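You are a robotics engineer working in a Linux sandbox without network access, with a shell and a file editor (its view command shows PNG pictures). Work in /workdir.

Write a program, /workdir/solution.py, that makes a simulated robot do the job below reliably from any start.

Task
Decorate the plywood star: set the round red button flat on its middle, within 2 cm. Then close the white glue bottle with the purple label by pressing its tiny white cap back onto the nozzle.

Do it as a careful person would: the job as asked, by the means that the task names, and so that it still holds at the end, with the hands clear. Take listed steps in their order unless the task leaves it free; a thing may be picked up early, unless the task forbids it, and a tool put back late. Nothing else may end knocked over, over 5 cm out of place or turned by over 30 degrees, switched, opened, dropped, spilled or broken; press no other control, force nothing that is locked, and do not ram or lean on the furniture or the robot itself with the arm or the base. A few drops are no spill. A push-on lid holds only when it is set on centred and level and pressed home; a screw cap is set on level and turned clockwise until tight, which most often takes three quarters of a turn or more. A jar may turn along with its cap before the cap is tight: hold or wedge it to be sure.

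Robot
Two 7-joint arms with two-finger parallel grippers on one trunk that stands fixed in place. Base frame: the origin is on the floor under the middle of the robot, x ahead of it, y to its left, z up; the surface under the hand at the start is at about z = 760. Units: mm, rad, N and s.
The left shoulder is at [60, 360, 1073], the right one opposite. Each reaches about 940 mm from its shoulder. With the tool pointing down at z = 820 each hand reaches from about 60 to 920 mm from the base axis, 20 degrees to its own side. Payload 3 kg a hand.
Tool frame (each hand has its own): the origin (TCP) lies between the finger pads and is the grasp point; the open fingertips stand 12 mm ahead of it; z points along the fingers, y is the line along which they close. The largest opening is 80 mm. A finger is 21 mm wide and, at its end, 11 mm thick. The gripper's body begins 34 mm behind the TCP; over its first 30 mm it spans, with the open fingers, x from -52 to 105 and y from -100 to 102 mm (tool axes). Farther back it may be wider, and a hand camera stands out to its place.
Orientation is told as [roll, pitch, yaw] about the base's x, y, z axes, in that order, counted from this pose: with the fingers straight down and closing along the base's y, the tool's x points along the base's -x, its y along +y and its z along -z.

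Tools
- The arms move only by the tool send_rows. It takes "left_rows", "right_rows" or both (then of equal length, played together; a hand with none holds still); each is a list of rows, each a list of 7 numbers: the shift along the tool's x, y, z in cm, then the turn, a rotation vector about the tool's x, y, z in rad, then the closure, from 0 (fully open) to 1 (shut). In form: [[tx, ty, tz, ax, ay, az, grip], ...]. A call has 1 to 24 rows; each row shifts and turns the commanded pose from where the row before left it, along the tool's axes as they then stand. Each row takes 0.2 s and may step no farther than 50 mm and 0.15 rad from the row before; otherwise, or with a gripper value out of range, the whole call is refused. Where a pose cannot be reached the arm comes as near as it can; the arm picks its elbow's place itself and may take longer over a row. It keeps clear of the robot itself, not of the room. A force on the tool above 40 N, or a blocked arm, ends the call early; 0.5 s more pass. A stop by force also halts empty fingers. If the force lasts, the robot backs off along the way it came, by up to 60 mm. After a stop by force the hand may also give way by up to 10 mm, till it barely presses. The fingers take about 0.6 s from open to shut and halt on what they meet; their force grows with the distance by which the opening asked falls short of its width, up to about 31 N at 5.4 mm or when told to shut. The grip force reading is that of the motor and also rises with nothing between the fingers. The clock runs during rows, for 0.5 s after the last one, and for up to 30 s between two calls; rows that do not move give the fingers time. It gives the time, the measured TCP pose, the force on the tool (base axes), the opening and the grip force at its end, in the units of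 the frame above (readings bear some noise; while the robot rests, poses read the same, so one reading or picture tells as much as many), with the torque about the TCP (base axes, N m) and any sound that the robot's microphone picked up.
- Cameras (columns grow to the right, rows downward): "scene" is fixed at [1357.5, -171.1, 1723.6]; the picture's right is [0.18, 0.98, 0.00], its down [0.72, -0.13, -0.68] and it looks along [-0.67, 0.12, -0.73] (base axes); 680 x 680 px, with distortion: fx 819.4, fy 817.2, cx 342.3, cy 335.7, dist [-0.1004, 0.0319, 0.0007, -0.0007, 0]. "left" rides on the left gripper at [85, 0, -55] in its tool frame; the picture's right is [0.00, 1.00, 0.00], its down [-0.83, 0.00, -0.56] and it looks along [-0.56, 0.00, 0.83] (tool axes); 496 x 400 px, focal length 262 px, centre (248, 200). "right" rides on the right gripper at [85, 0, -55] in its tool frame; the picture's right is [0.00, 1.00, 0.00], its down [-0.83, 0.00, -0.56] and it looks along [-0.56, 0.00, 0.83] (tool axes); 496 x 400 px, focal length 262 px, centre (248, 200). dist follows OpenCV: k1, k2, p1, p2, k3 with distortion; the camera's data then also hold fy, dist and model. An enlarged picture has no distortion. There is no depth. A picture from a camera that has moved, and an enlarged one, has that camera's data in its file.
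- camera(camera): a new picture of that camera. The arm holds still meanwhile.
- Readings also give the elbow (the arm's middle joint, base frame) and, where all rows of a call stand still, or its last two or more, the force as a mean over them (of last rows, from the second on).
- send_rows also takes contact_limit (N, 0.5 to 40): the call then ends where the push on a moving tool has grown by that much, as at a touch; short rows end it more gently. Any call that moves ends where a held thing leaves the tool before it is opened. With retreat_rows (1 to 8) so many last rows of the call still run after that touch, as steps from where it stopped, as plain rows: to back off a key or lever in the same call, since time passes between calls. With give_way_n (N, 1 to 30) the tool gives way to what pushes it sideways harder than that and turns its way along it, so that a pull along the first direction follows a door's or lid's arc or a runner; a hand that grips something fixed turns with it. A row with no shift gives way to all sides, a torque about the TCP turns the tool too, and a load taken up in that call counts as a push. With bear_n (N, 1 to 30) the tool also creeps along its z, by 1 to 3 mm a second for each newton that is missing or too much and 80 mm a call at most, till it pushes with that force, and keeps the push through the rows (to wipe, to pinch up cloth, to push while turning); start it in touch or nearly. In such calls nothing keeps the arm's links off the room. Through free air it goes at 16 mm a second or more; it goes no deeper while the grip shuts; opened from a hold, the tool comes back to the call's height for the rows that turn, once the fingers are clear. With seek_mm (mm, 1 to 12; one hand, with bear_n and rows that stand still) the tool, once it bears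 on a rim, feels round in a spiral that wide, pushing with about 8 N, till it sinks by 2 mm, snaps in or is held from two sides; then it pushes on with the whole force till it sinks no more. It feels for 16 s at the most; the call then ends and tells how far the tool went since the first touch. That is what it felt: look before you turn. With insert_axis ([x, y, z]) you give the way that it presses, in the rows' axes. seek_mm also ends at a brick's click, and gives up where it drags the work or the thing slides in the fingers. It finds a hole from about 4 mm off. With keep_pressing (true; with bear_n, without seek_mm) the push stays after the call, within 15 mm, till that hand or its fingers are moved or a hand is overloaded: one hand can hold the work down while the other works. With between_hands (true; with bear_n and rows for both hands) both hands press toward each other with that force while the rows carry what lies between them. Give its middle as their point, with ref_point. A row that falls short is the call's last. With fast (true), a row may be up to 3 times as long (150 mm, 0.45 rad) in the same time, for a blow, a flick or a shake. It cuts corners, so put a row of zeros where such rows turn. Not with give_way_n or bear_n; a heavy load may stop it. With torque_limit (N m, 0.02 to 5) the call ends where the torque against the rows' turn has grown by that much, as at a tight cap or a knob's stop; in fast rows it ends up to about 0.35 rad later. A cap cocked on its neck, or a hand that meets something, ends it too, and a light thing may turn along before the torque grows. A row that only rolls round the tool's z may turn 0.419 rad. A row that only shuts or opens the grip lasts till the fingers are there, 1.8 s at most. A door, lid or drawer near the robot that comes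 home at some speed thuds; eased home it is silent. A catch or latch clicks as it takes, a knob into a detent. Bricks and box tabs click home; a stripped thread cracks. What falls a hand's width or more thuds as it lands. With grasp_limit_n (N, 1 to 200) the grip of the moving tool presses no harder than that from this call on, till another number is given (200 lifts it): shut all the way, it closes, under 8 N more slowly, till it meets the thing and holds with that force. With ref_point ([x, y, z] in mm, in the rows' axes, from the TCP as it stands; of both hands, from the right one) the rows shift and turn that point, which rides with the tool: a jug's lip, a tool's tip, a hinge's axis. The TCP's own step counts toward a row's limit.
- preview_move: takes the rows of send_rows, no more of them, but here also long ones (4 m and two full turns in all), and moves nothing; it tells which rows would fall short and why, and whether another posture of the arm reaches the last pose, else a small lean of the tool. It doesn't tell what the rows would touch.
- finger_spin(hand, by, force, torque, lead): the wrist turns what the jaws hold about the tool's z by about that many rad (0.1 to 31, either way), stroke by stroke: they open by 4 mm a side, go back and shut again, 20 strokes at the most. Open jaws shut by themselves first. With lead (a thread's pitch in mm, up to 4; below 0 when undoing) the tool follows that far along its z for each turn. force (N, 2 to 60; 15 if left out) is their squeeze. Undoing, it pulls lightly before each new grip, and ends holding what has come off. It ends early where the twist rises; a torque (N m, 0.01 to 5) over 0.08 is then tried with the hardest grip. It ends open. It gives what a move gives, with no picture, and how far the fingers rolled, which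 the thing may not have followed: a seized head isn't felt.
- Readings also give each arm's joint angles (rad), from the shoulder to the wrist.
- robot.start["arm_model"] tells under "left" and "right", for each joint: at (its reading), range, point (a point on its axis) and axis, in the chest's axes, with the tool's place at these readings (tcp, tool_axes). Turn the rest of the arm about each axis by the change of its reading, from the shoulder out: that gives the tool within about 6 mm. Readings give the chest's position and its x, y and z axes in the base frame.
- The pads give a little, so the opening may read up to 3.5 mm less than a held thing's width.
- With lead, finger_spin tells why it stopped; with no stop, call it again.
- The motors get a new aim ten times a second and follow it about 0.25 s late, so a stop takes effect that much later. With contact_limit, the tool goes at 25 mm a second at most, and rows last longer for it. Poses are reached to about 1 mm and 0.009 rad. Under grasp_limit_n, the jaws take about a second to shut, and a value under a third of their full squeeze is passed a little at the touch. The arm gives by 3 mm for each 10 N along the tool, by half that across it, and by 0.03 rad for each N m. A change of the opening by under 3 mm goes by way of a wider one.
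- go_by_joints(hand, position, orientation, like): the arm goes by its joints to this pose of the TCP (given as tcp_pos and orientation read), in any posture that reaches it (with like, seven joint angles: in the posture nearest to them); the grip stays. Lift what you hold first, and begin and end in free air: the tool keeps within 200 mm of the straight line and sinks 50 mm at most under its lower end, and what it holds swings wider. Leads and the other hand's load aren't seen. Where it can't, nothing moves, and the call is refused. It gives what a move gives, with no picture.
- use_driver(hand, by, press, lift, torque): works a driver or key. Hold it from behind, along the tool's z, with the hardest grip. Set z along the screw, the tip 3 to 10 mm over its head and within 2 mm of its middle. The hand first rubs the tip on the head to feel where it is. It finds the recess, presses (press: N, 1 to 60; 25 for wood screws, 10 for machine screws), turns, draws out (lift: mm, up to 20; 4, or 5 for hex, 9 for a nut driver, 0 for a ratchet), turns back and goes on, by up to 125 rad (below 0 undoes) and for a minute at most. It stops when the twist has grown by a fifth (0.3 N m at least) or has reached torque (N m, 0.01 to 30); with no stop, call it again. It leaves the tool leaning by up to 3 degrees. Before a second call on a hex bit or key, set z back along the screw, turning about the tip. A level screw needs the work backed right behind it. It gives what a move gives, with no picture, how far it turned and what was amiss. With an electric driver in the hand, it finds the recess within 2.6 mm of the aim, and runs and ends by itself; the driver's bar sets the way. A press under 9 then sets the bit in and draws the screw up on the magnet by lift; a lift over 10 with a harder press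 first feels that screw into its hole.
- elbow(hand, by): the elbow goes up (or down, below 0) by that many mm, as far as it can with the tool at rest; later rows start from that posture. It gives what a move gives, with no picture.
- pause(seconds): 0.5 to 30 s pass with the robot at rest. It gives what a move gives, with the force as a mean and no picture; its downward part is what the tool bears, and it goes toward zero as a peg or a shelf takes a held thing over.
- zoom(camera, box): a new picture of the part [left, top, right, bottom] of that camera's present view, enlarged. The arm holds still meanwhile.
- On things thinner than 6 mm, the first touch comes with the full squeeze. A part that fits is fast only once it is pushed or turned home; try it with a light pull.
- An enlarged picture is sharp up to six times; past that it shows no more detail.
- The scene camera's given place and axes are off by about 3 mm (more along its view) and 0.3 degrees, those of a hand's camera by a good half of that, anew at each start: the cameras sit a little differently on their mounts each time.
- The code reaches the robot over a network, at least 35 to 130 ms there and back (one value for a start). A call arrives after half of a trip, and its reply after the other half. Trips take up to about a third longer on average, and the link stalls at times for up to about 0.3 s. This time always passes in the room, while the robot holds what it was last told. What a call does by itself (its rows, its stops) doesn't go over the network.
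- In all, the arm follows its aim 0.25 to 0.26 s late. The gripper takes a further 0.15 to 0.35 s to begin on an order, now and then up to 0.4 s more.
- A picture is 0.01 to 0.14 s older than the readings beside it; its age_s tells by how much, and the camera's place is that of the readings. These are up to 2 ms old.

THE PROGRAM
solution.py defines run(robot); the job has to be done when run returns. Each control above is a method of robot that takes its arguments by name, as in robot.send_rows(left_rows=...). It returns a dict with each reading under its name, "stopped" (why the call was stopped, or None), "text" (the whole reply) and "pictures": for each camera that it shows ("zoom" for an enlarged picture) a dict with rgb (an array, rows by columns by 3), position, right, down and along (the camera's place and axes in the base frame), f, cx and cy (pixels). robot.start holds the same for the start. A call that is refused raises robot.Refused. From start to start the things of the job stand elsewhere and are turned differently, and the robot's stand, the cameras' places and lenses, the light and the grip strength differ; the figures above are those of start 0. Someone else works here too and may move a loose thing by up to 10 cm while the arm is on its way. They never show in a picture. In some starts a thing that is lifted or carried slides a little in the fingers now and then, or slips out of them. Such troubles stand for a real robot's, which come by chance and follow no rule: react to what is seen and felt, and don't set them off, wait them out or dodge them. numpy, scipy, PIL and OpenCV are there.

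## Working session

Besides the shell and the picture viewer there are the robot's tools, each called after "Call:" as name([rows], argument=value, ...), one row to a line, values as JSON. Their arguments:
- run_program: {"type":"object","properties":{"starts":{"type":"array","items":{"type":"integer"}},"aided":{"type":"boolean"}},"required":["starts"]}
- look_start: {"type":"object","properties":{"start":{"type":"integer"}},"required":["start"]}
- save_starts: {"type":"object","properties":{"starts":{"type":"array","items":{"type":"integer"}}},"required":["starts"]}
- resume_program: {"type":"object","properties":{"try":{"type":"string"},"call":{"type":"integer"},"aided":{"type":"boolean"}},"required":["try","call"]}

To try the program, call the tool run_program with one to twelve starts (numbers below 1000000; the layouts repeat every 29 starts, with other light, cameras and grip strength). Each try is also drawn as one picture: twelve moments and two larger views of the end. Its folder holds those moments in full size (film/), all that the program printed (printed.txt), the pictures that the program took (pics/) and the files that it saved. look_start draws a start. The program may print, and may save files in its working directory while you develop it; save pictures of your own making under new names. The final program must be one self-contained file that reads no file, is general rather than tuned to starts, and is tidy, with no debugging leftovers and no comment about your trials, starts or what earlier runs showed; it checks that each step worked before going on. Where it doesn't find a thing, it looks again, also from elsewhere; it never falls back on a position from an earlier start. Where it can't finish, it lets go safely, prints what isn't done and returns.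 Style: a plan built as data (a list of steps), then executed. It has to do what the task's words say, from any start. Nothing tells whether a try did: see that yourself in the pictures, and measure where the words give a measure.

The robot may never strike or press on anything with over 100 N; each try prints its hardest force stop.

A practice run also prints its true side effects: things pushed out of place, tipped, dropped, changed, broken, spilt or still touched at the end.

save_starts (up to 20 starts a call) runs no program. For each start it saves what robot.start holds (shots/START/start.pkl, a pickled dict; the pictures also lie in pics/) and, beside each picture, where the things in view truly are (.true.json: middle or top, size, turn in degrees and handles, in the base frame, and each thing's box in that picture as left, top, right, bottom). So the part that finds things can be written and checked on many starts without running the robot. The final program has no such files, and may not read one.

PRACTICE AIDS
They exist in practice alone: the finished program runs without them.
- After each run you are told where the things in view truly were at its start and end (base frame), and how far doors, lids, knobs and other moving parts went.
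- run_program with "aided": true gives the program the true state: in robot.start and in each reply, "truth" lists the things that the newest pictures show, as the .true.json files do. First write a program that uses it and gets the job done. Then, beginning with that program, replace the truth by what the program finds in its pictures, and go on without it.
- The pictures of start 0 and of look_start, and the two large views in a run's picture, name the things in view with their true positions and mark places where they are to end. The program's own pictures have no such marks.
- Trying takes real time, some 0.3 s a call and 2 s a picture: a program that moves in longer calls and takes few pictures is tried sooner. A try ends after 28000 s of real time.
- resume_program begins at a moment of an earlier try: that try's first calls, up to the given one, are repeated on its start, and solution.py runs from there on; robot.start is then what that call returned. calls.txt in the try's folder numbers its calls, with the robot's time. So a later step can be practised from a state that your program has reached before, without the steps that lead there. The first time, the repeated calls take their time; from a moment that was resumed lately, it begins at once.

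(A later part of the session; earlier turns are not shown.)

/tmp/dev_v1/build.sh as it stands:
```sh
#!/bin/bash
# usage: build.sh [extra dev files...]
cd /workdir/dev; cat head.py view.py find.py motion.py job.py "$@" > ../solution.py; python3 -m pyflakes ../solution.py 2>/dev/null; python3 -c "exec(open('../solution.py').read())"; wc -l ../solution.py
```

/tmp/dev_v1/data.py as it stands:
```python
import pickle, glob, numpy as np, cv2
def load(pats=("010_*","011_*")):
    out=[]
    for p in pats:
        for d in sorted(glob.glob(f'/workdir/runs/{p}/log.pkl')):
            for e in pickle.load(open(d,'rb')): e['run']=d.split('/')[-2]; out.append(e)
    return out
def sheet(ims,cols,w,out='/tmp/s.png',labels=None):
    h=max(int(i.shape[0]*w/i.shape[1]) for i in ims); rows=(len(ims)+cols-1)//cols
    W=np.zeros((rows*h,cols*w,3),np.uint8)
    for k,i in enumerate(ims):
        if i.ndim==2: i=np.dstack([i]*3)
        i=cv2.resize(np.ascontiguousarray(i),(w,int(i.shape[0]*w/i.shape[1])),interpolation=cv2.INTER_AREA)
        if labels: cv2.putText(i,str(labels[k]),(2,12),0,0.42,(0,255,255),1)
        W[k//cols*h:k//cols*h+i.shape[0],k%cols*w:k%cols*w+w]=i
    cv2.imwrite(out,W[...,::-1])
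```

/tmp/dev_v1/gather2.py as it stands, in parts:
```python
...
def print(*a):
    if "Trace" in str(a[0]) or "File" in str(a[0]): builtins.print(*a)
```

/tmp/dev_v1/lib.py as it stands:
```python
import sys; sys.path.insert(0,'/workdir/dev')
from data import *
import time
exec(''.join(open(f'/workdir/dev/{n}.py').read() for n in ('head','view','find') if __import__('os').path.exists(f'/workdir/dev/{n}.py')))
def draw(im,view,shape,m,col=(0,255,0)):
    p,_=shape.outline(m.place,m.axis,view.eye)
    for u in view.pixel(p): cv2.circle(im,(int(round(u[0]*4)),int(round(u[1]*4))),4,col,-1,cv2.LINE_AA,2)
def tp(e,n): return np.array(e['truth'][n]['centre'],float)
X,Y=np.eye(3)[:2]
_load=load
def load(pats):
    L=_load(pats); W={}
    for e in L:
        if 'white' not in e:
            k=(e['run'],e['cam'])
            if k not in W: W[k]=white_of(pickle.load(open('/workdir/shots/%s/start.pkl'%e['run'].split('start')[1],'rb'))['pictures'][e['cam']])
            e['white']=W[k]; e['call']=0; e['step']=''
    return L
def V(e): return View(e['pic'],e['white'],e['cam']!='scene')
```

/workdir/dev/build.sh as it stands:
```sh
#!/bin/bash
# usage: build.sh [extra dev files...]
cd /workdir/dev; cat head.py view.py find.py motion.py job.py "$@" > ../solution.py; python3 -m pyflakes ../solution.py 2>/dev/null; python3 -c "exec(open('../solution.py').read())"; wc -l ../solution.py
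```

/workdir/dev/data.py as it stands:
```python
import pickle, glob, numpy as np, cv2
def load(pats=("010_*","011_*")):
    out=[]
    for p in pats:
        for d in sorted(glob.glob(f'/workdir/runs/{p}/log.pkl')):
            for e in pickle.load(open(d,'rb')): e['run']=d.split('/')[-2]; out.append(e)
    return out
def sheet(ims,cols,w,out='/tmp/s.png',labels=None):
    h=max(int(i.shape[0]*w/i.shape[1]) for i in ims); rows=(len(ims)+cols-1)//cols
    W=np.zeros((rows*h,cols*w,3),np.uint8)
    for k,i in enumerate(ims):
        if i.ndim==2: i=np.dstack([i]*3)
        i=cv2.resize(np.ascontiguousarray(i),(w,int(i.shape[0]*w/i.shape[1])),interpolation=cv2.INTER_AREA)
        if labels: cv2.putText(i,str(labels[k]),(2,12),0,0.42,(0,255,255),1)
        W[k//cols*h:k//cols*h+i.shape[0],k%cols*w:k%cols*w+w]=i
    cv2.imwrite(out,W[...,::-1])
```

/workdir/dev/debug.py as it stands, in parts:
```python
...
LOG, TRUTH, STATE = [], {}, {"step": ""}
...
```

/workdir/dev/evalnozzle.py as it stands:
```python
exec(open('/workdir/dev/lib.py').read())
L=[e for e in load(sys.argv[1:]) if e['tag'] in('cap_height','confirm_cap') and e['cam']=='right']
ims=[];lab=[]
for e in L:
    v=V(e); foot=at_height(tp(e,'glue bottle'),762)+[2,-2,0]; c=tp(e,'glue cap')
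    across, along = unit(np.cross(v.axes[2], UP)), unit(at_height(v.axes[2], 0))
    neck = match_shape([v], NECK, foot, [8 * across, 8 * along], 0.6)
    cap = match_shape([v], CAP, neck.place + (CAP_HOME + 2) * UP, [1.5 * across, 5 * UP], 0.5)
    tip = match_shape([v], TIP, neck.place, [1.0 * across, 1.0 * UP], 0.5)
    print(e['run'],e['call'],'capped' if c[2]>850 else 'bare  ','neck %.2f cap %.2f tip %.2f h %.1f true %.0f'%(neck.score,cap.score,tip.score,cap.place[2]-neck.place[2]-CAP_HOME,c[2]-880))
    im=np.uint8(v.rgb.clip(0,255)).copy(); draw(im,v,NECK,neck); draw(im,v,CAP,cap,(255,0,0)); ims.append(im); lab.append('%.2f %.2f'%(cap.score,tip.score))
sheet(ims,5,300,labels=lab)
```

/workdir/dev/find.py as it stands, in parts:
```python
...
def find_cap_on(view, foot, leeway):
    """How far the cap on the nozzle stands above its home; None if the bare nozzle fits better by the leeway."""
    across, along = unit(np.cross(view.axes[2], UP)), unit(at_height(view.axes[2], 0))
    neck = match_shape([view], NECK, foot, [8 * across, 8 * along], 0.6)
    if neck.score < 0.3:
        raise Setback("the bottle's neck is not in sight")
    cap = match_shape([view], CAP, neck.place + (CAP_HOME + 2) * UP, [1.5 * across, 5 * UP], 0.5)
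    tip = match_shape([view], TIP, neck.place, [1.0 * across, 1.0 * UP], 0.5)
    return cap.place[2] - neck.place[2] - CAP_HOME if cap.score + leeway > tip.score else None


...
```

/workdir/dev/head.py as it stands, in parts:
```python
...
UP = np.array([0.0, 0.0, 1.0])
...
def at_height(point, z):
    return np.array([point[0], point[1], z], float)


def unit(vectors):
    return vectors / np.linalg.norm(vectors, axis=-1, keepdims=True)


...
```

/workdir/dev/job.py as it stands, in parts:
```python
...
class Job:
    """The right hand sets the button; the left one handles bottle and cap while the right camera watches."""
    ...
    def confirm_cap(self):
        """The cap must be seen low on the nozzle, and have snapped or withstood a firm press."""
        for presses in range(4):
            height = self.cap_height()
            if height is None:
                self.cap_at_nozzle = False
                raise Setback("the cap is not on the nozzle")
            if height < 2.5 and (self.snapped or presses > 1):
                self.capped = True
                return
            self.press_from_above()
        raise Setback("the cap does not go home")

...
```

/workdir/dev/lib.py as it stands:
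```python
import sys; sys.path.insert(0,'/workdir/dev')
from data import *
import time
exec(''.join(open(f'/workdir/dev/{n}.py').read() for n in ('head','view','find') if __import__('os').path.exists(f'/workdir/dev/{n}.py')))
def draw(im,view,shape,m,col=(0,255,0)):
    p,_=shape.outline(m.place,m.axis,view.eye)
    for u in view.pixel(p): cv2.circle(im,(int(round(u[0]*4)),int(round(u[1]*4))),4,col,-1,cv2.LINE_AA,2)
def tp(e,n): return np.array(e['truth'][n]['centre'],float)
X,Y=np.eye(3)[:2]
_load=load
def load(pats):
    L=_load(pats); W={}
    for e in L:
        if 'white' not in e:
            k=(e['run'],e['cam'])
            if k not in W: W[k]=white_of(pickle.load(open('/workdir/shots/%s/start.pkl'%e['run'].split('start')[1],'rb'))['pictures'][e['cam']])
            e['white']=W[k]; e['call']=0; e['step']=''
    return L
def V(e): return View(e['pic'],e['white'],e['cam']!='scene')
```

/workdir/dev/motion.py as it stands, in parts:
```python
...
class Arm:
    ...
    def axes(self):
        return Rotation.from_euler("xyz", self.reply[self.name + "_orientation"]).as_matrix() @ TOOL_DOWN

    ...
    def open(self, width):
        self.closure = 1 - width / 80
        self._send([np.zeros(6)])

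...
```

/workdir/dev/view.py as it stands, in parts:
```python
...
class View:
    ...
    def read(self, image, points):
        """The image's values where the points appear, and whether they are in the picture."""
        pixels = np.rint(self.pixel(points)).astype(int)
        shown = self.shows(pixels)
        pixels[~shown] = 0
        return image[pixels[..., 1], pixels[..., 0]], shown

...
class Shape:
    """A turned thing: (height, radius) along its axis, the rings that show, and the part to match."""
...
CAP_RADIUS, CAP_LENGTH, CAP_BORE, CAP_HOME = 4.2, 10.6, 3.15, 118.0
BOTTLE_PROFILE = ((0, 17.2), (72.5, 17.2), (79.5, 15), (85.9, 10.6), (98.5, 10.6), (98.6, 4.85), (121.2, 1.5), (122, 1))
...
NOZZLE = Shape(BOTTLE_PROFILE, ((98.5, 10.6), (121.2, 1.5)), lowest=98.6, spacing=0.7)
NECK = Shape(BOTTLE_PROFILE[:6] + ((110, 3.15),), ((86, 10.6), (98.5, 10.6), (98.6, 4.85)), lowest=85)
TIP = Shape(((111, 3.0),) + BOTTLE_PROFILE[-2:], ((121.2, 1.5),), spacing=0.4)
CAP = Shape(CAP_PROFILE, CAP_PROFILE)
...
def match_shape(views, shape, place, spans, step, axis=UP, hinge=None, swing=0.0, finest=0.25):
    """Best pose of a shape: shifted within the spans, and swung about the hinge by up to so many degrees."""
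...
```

View /tmp/s.png

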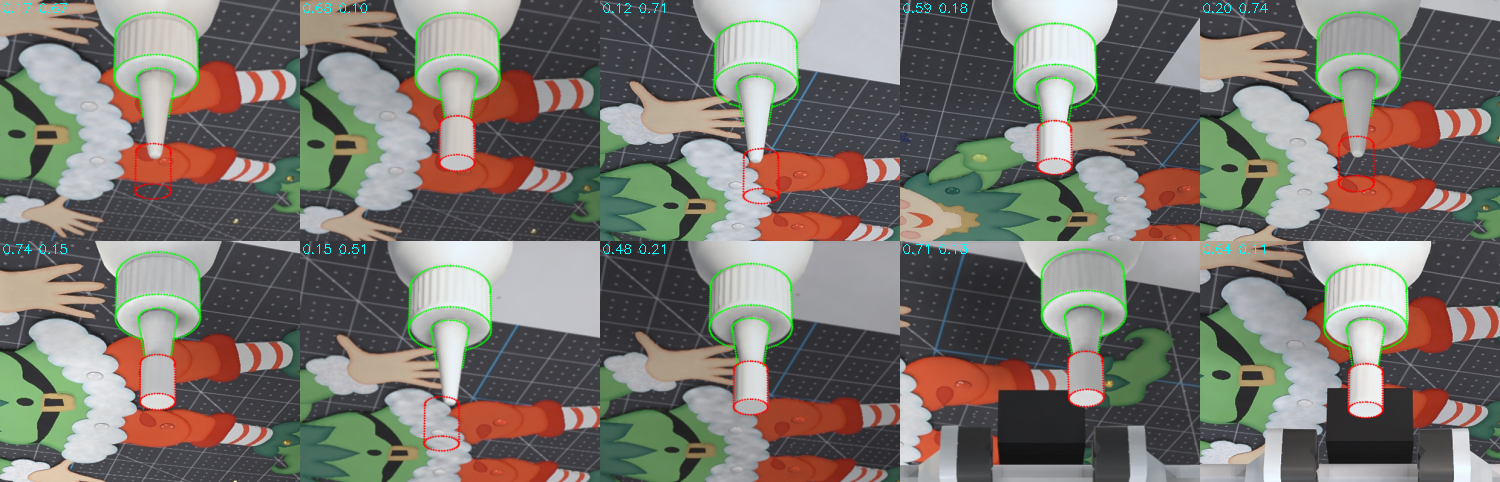

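```bash
cd /workdir/dev; python3 - <<'E'
exec(open('/workdir/dev/lib.py').read())
L=[e for e in load(["015_*","012_*"]) if e['tag'] in('cap_height','confirm_cap') and e['cam']=='right']
Vs=[V(e) for e in L]
def ev(h0,h1,r,rn,ring=True):
    prof=((0, 17.2), (72.5, 17.2), (79.5, 15), (h0-0.1, r), (h1, r), (h1+0.1, rn), (110, 3.15))
    S=Shape(prof,((h0,r),(h1,r))+(((h1+0.1,rn),) if ring else ()),lowest=85 if h0>85.2 else h0-0.2)
    out=[]
    for e,v in zip(L,Vs):
        foot=at_height(tp(e,'glue bottle'),762)
        across, along = unit(np.cross(v.axes[2], UP)), unit(at_height(v.axes[2], 0))
        out.append(match_shape([v], S, foot, [4 * across, 6 * along], 0.6).score)
    return np.round([np.mean(out),min(out)],2)
print(ev(86,98.5,10.6,4.85))
for r in (10.0,10.3,10.9): print('r',r,ev(86,98.5,r,4.85))
for h in (85,87,88): print('h0',h,ev(h,98.5,10.6,4.85))
for h in (97,97.5,98,99): print('h1',h,ev(86,h,10.6,4.85))
for h in (4.3,4.6,5.1): print('rn',h,ev(86,98.5,10.6,h))
print('noring',ev(86,98.5,10.6,4.85,False))
ims=[]
for k in (2,7):
    e,v=L[k],Vs[k]; foot=at_height(tp(e,'glue bottle'),762)
    across, along = unit(np.cross(v.axes[2], UP)), unit(at_height(v.axes[2], 0))
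    m=match_shape([v], NECK, foot, [8 * across, 8 * along], 0.6)
    im=np.uint8(v.rgb.clip(0,255)).copy(); im[v.edges]=(0,0,255); draw(im,v,NECK,m); ims.append(im[:300,100:400])
sheet(ims,2,700)
E
```

```text
[0.41 0.33]
r 10.0 [0.35 0.28]
r 10.3 [0.38 0.34]
r 10.9 [0.31 0.25]
h0 85 [0.38 0.31]
h0 87 [0.44 0.34]
h0 88 [0.48 0.39]
h1 97 [0.48 0.39]
h1 97.5 [0.44 0.37]
h1 98 [0.42 0.34]
h1 99 [0.38 0.32]
rn 4.3 [0.42 0.32]
rn 4.6 [0.42 0.33]
rn 5.1 [0.38 0.32]
noring [0.4  0.32]
```

View /tmp/s.png

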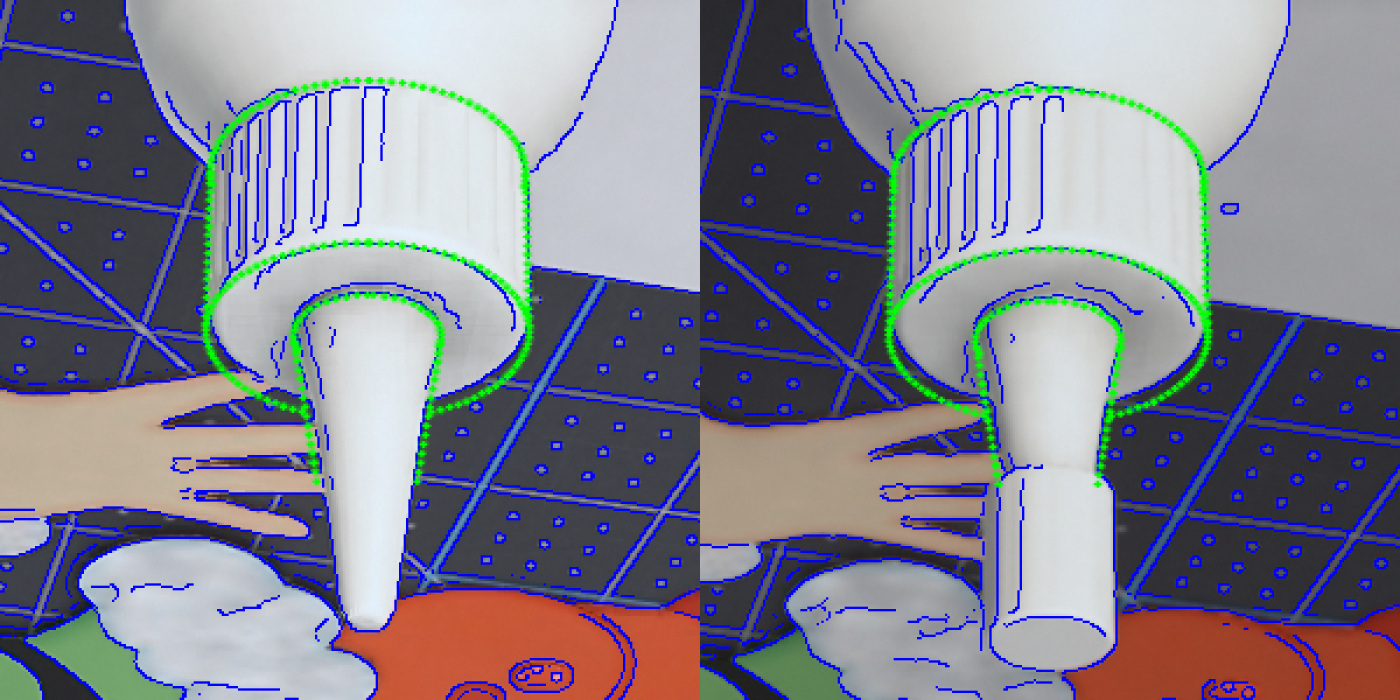

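```bash
cd /workdir/dev; python3 - <<'E'
exec(open('/workdir/dev/lib.py').read())
L=[e for e in load(["015_*","012_*"]) if e['tag'] in('cap_height','confirm_cap') and e['cam']=='right']
Vs=[V(e) for e in L]
def ev(r,ring,rings=()):
    prof=((0, 17.2), (72.5, 17.2), (79.5, 15), (85.9, r), (ring[0]-0.7, r), ring, (98.6, 4.7), (110, 3.15))
    S=Shape(prof,(ring,)+rings,lowest=85)
    out=[];hs=[]
    for e,v in zip(L,Vs):
        foot=at_height(tp(e,'glue bottle'),762)
        across, along = unit(np.cross(v.axes[2], UP)), unit(at_height(v.axes[2], 0))
        m=match_shape([v], S, foot, [8 * across, 8 * along], 0.6); out.append(m.score)
        if tp(e,'glue cap')[2]>850: hs.append(match_shape([v], CAP, m.place + (CAP_HOME + 2) * UP, [1.5 * across, 5 * UP], 0.5).place[2]-880)
    return np.round([np.mean(out),min(out)],2),np.round(hs,1)
for r in (10.4,10.55):
  for ring in ((98.3,9.7),(98.3,10),(98,10),(97.7,10.2),(98.4,9.4)): print(r,ring,*ev(r,ring))
print(*ev(10.5,(98.3,9.9),((86.5,10.5),)))
E
```

```text
10.4 (98.3, 9.7) [0.48 0.4 ] [-1.5 -1.8 -0.8 -1.8 -0.5 -1.2]
10.4 (98.3, 10) [0.45 0.38] [-1.8 -1.8 -0.8 -1.8 -0.5 -1.5]
10.4 (98, 10) [0.44 0.37] [-1.  -2.  -1.  -2.  -0.8 -1.8]
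10.4 (97.7, 10.2) [0.44 0.4 ] [-1.5 -2.5 -1.5 -2.5 -1.2 -2. ]
10.4 (98.4, 9.4) [0.42 0.37] [-1.5 -1.5 -0.5 -1.5 -0.2 -1. ]
10.55 (98.3, 9.7) [0.54 0.46] [-1.8 -1.8 -0.8 -1.5 -0.5 -1.2]
10.55 (98.3, 10) [0.5  0.42] [-1.8 -1.8 -0.8 -1.8 -0.8 -1.5]
10.55 (98, 10) [0.49 0.42] [-2.  -2.  -1.  -2.  -0.8 -1.8]
10.55 (97.7, 10.2) [0.46 0.44] [-1.5 -2.5 -1.5 -2.5 -1.2 -2. ]
10.55 (98.4, 9.4) [0.49 0.42] [-1.5 -1.5 -0.5 -1.5 -0.2 -1. ]
[0.43 0.34] [-1.8 -1.8 -1.  -1.8 -0.5 -1.2]
```

```bash
cd /workdir/dev; python3 - <<'E'
s=open('view.py').read()
a=s.index("NECK = Shape("); b=s.index("\n",a)
s=s[:a]+"NECK = Shape(BOTTLE_PROFILE[:4] + ((97.6, 10.55), (98.3, 9.7), (98.6, 4.7), (110, 3.15)), ((98.3, 9.7),), lowest=85)"+s[b:]
open('view.py','w').write(s)
s=open('find.py').read()
s=s.replace("if neck.score < 0.3:","if neck.score < 0.25:")
open('find.py','w').write(s)
s=open('job.py').read()
s=s.replace("if height < 2.5 and (self.snapped","if height < 1.5 and (self.snapped")
open('job.py','w').write(s)
E
python3 evalnozzle.py "015_*" "012_*"
cat > nopush.py <<'E'

# ======== let go of the cap without pressing it
_push = Job.push_down
def push_down(self, home):
    if STATE.get("skipped"): return _push(self, home)
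    STATE["skipped"] = True
Job.push_down = push_down
PLAN = [s for s in PLAN if "button" not in s.name and "star" not in s.name and "look the" not in s.name]
E
./build.sh debug.py nopush.py
```

```text
015_start15 113 bare   neck 0.47 cap 0.18 tip 0.66 h 7.0 true -114
015_start15 164 capped neck 0.57 cap 0.64 tip 0.12 h -1.8 true 0
015_start16 110 bare   neck 0.61 cap 0.11 tip 0.70 h 6.0 true -114
015_start16 229 capped neck 0.63 cap 0.64 tip 0.20 h -1.8 true 0
015_start17 102 bare   neck 0.50 cap 0.22 tip 0.75 h 5.8 true -114
015_start17 151 capped neck 0.50 cap 0.69 tip 0.16 h -0.8 true 0
015_start7 83 bare   neck 0.63 cap 0.17 tip 0.54 h 2.5 true -114
015_start7 145 capped neck 0.63 cap 0.50 tip 0.20 h -1.8 true 0
012_start4 368 capped neck 0.46 cap 0.71 tip 0.13 h -0.5 true 0
012_start9 104 capped neck 0.48 cap 0.66 tip 0.11 h -1.2 true 0
1435 ../solution.py
```

Call:
run_program(starts=[19,20], aided=true)

```text
start 19: the program ran to its end; ended at 200 s after 124 calls; force stops 0; side effects: none; picture: runs/018_start19/film.png
truly, at the start (base frame, mm): button middle [661.0, -131.0, 762.0], turned -25.0 degrees; plywood star middle [738.0, 28.0, 763.0], turned 96.0 degrees; glue bottle middle [719.0, 179.0, 823.0], turned 60.0 degrees; cutting mat middle [550.0, 300.0, 761.0], turned -90.0 degrees; elf right lower leg middle [561.0, 304.0, 763.0], turned to 0.0 degrees (shut 0.0, open 45.0); elf left lower leg middle [530.0, 399.0, 763.0], turned to -0.0 degrees (shut 0.0, open -45.0); white card middle [559.0, 156.0, 762.0]; pick-up tool middle [562.0, 140.0, 768.0], turned -20.0 degrees; elf right thigh middle [616.0, 329.0, 763.0], turned to 0.0 degrees (shut 0.0, open 40.0); postal scale tare button middle [751.0, -205.0,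 779.0], slid to -0.0 (shut 0.0, open 2.0); stud pot lid middle [572.0, -139.0, 764.0], turned -90.0 degrees; elf left thigh middle [595.0, 401.0, 763.0], turned to -0.0 degrees (shut 0.0, open -40.0); gift tag middle [675.0, -235.0, 761.0], turned -94.0 degrees; pick-up tool cap middle [544.0, 90.0, 768.0], turned -20.0 degrees; press crank middle [680.0, -404.0, 848.0], turned to 0.0 degrees (shut 0.0, open 1080.0); gift tag middle [570.0, -235.0, 761.0], turned -84.0 degrees
truly, at the end (base frame, mm): button middle [661.0, -131.0, 762.0], turned -25.0 degrees; plywood star middle [738.0, 28.0, 763.0], turned 96.0 degrees; glue bottle middle [718.0, 180.0, 823.0], turned 63.0 degrees; embossing folder middle [584.0, -380.0, 822.0], turned to -0.0 degrees (shut 0.0, open 100.0); press bed middle [595.0, -380.0, 816.0], slid to 0.0 (shut 0.0, open 172.0); elf left lower leg middle [530.0, 399.0, 763.0], turned to -0.0 degrees (shut 0.0, open -45.0); press crank middle [680.0, -404.0, 848.0], turned to 0.0 degrees (shut 0.0, open 1080.0); eraser middle [360.0, -490.0, 766.0], turned -20.0 degrees; cutting mat middle [550.0, 300.0, 761.0], turned -90.0 degrees; elf right lower leg middle [561.0, 304.0, 763.0], turned to 0.0 degrees (shut 0.0, open 45.0); elf left thigh middle [595.0, 401.0, 763.0], turned to -0.0 degrees (shut 0.0, open -40.0); pencil middle [295.0, -380.0, 764.0], turned -82.0 degrees; elf right thigh middle [616.0, 329.0, 763.0], turned to 0.0 degrees (shut 0.0, open 40.0); embossing press middle [680.0, -380.0, 818.0], turned -90.0 degrees; gift tag middle [570.0, -235.0, 761.0], turned -84.0 degrees; elf left forearm middle [654.0, 486.0, 763.0], turned to -0.0 degrees (shut 0.0, open -80.0)
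truly, parts that move: elf right lower leg turns from 0 (shut) to 45 (open) degrees: 0 at the start, 0 to 0 on the way, 0 at the end; elf left lower leg turns from 0 (shut) to -45 (open) degrees: -0 at the start, -0 to -0 on the way, -0 at the end; elf right thigh turns from 0 (shut) to 40 (open) degrees: 0 at the start, 0 to 0 on the way, 0 at the end; postal scale tare button slides from 0 (shut) to 2 (open) mm: -0 at the start, -0 to -0 on the way, -0 at the end; elf left thigh turns from 0 (shut) to -40 (open) degrees: -0 at the start, -0 to -0 on the way, -0 at the end; press crank turns from 0 (shut) to 1080 (open) degrees: 0 at the start, 0 to 0 on the way, 0 at the end; embossing folder turns from 0 (shut) to 100 (open) degrees: -0 at the start, -0 to -0 on the way, -0 at the end; press bed slides from 0 (shut) to 172 (open) mm: 0 at the start, 0 to 0 on the way, 0 at the end
Not done: the button is not set on the star.
The glue bottle is closed.

start 20: the program ran to its end; ended at 181 s after 113 calls; force stops 0; side effects: none; picture: runs/018_start20/film.png
truly, at the start (base frame, mm): button middle [477.0, -288.0, 762.0], turned -172.0 degrees; plywood star middle [683.0, -85.0, 763.0], turned 63.0 degrees; glue bottle middle [719.0, 79.0, 823.0], turned 60.0 degrees; elf right thigh middle [616.0, 229.0, 763.0], turned to 0.0 degrees (shut 0.0, open 40.0); elf right lower leg middle [561.0, 204.0, 763.0], turned to 0.0 degrees (shut 0.0, open 45.0); elf right forearm middle [698.0, 192.0, 763.0], turned to 0.0 degrees (shut 0.0, open 80.0); cutting mat middle [550.0, 200.0, 761.0], turned -90.0 degrees; elf right upper arm middle [731.0, 237.0, 763.0], turned to 0.0 degrees (shut 0.0, open 60.0); elf left thigh middle [595.0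, 301.0, 763.0], turned to -0.0 degrees (shut 0.0, open -40.0); glue cap middle [742.0, 86.0, 766.0], turned -70.0 degrees; white card middle [559.0, 56.0, 762.0]; elf left lower leg middle [530.0, 299.0, 763.0], turned to -0.0 degrees (shut 0.0, open -45.0); pick-up tool middle [562.0, 40.0, 768.0], turned -20.0 degrees; paper elf middle [752.0, 308.0, 764.0], turned -90.0 degrees; elf left upper arm middle [704.0, 359.0, 763.0], turned to 0.0 degrees (shut 0.0, open -60.0); postal scale tare button middle [751.0, -305.0, 779.0], slid to -0.0 (shut 0.0, open 2.0)
truly, at the end (base frame, mm): button middle [477.0, -288.0, 762.0], turned -172.0 degrees; plywood star middle [683.0, -85.0, 763.0], turned 63.0 degrees; glue bottle middle [717.0, 77.0, 823.0], turned 60.0 degrees; embossing folder middle [584.0, -480.0, 822.0], turned to -0.0 degrees (shut 0.0, open 100.0); press bed middle [595.0, -480.0, 816.0], slid to 0.0 (shut 0.0, open 172.0); elf left lower leg middle [530.0, 299.0, 763.0], turned to -0.0 degrees (shut 0.0, open -45.0); ball stylus middle [426.0, 508.0, 767.0], turned -128.0 degrees; gift tag middle [570.0, -335.0, 761.0], turned -84.0 degrees; press crank middle [680.0, -504.0, 848.0], turned to 0.0 degrees (shut 0.0, open 1080.0); elf left thigh middle [595.0, 301.0, 763.0], turned to -0.0 degrees (shut 0.0, open -40.0); pencil middle [295.0, -480.0, 764.0], turned -82.0 degrees; stud pot lid middle [572.0, -239.0, 764.0], turned -90.0 degrees; elf left forearm middle [654.0, 386.0, 763.0], turned to -0.0 degrees (shut 0.0, open -80.0); elf right lower leg middle [561.0, 204.0, 763.0], turned to 0.0 degrees (shut 0.0, open 45.0); cutting mat middle [550.0, 200.0, 761.0], turned -90.0 degrees; stud pot middle [522.0, -184.0, 769.0], turned -90.0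 degrees
truly, parts that move: elf right thigh turns from 0 (shut) to 40 (open) degrees: 0 at the start, 0 to 0 on the way, 0 at the end; elf right lower leg turns from 0 (shut) to 45 (open) degrees: 0 at the start, 0 to 0 on the way, 0 at the end; elf right forearm turns from 0 (shut) to 80 (open) degrees: 0 at the start, 0 to 0 on the way, 0 at the end; elf right upper arm turns from 0 (shut) to 60 (open) degrees: 0 at the start, 0 to 0 on the way, 0 at the end; elf left thigh turns from 0 (shut) to -40 (open) degrees: -0 at the start, -0 to -0 on the way, -0 at the end; elf left lower leg turns from 0 (shut) to -45 (open) degrees: -0 at the start, -0 to -0 on the way, -0 at the end; elf left upper arm turns from 0 (shut) to -60 (open) degrees: 0 at the start, 0 to 0 on the way, 0 at the end; postal scale tare button slides from 0 (shut) to 2 (open) mm: -0 at the start, -0 to -0 on the way, -0 at the end
Not done: the button is not set on the star.
The glue bottle is closed.
```

```bash
cd /workdir; for s in 19 20; do cut -c1-170 runs/018_start$s/notes.txt; done
```

```text
find the bottle [call 0, t=0.0]
find the cap [call 3, t=8.0]
    see_cap [741.6 185.7 767. ] (array([741.1, 186.2, 766.2]), array([0.9, 0.3, 0. ]), 0.71) true [742. 186. 766.]
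make room beside the cap [call 15, t=22.8]
    choose_cap_grasp [741.1 186.2 773. ] -161.25 0 True
    see_bottle [718.5 176.9 762. ] true [719. 179. 823.]
    grip 19.90
    feel_down 2.10 -71.57 0.00 [0.9, 0.0, -0.7]
    carry_bottle [646.5 153.9 762. ] [647.  154.1 762. ]
    see_bottle [645.5 146.5 762. ] true [646. 149. 823.]
    grip 20.40
    feel_down -1.70 -71.57 0.00 [0.6, 0.6, 0.4]
    carry_bottle [646.5 153.9 762. ] [646.9 153.8 762. ]
    see_bottle [645.2 154.1 762. ] true [645. 156. 823.]
pick up the cap [call 38, t=59.8]
    hover_over_cap False [740.8 186.2 766.2] 0.66 true [742. 186. 766.]
    feel_down 1.00 -161.25 0.00 [0.0, 0.4, 0.7]
    ease_off [741.2 185.6 774. ] [-0.4, -0.3, 0.5]
    grip 8.40
bring the cap over the nozzle [call 52, t=85.4]
    grip 8.10
      drift [ 2.8  2.8 -0.7]
press the cap on [call 63, t=109.4]
    measure_cap rel [  2.    2.9 146. ] true [  3.   1. 147.] tilt -3.97 score 0.56 intool [ 0.  -2.6  5. ]
    measure_cap rel [ -0.8   0.9 145.4] true [  0.   0. 146.] tilt -0.16 score 0.63 intool [ 0.4 -0.5  6.2]
make sure that the cap is home [call 81, t=129.8]
    cap_height 0.25 true [646. 156. 882.] [645. 156. 823.]
    see_bottle [646.3 154.8 762. ] true [645. 156. 823.]
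    grip 0.70
heard snap
      drift [ 2.2 -0.1  6.7]
      drift [1.4 0.1 4.3]
    ease_off [646.1 155.1 898.4] [0.1, 1.0, 1.9]
    push_down True [646.1 155.1 898.4] 897.30
    cap_height -1.00 true [646. 156. 880.] [646. 156. 823.]
put the bottle back [call 109, t=171.7]
    see_bottle [645.7 153.6 762. ] true [646. 156. 823.]
    grip 20.00
    feel_down 2.90 -72.95 0.00 [-0.8, 0.5, 0.3]
    carry_bottle [718.5 177.9 762. ] [718.7 178.6 762. ]
    see_bottle [719.  178.1 762. ] true [718. 180. 823.]
take the hands clear [call 123, t=196.4]
find the bottle [call 0, t=0.0]
find the cap [call 3, t=6.3]
      drift [-1.2 -3.1 -1.5]
      drift [2.1 1.9 2.2]
    see_cap [743.   86.7 767. ] (array([741.2,  87.2, 766.2]), array([0.9, 0.3, 0. ]), 0.61) true [742.  86. 766.]
make room beside the cap [call 15, t=20.4]
    choose_cap_grasp [741.2  87.2 773. ] -161.25 0 True
    see_bottle [718.   80.5 762. ] true [719.  79. 823.]
    grip 20.00
    feel_down 0.80 -195.26 0.00 [0.1, -0.1, 0.5]
    carry_bottle [693.8 -11.7 762. ] [694.5 -13.4 762. ]
    see_bottle [694. -12. 762.] true [695. -14. 823.]
pick up the cap [call 28, t=43.6]
    hover_over_cap False [739.7  86.9 766.2] 0.51 true [742.  86. 766.]
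    feel_down 1.10 -161.25 0.00 [0.1, -0.2, 1.3]
    ease_off [740.6  86.4 775. ] [0.2, 1.0, 0.7]
    grip 8.30
bring the cap over the nozzle [call 42, t=66.8]
    grip 8.30
press the cap on [call 53, t=89.4]
    measure_cap rel [ -3.    4.4 143. ] true [ -2.   0. 147.] tilt -3.65 score 0.58 intool [-1.6  0.8  5. ]
    measure_cap rel [  0.1  -1.3 145.9] true [  0.   0. 147.] tilt -3.65 score 0.53 intool [ 0.1 -1.2  7.7]
      drift [-3.8  0.8  0.6]
make sure that the cap is home [call 71, t=109.7]
    cap_height 0.25 true [695. -14. 881.] [695. -14. 823.]
    see_bottle [695.  -16.5 762. ] true [695. -14. 823.]
    grip 0.20
heard snap
      drift [ 0.7 -0.5  6.5]
      drift [ 0.5 -0.3  4.5]
    ease_off [695.3 -16.3 897.6] [0.0, -0.1, 1.8]
    push_down True [695.3 -16.3 897.6] 897.30
    cap_height -1.25 true [695. -14. 880.] [695. -14. 823.]
put the bottle back [call 98, t=150.6]
      drift [ 0.1 -3.4 -2.3]
    see_bottle [695.2 -15.5 762. ] true [695. -14. 823.]
    grip 20.00
    feel_down 1.40 -13.87 0.00 [-1.4, 0.0, 0.1]
    carry_bottle [717.8  76.3 762. ] [716.2  74.4 762. ]
    see_bottle [717.3  75.6 762. ] true [717.  77. 823.]
take the hands clear [call 112, t=177.6]
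      drift [ 0.1 -2.  -4.5]
```

```bash
cd /workdir/dev; ./build.sh debug.py
```

```text
1427 ../solution.py
```

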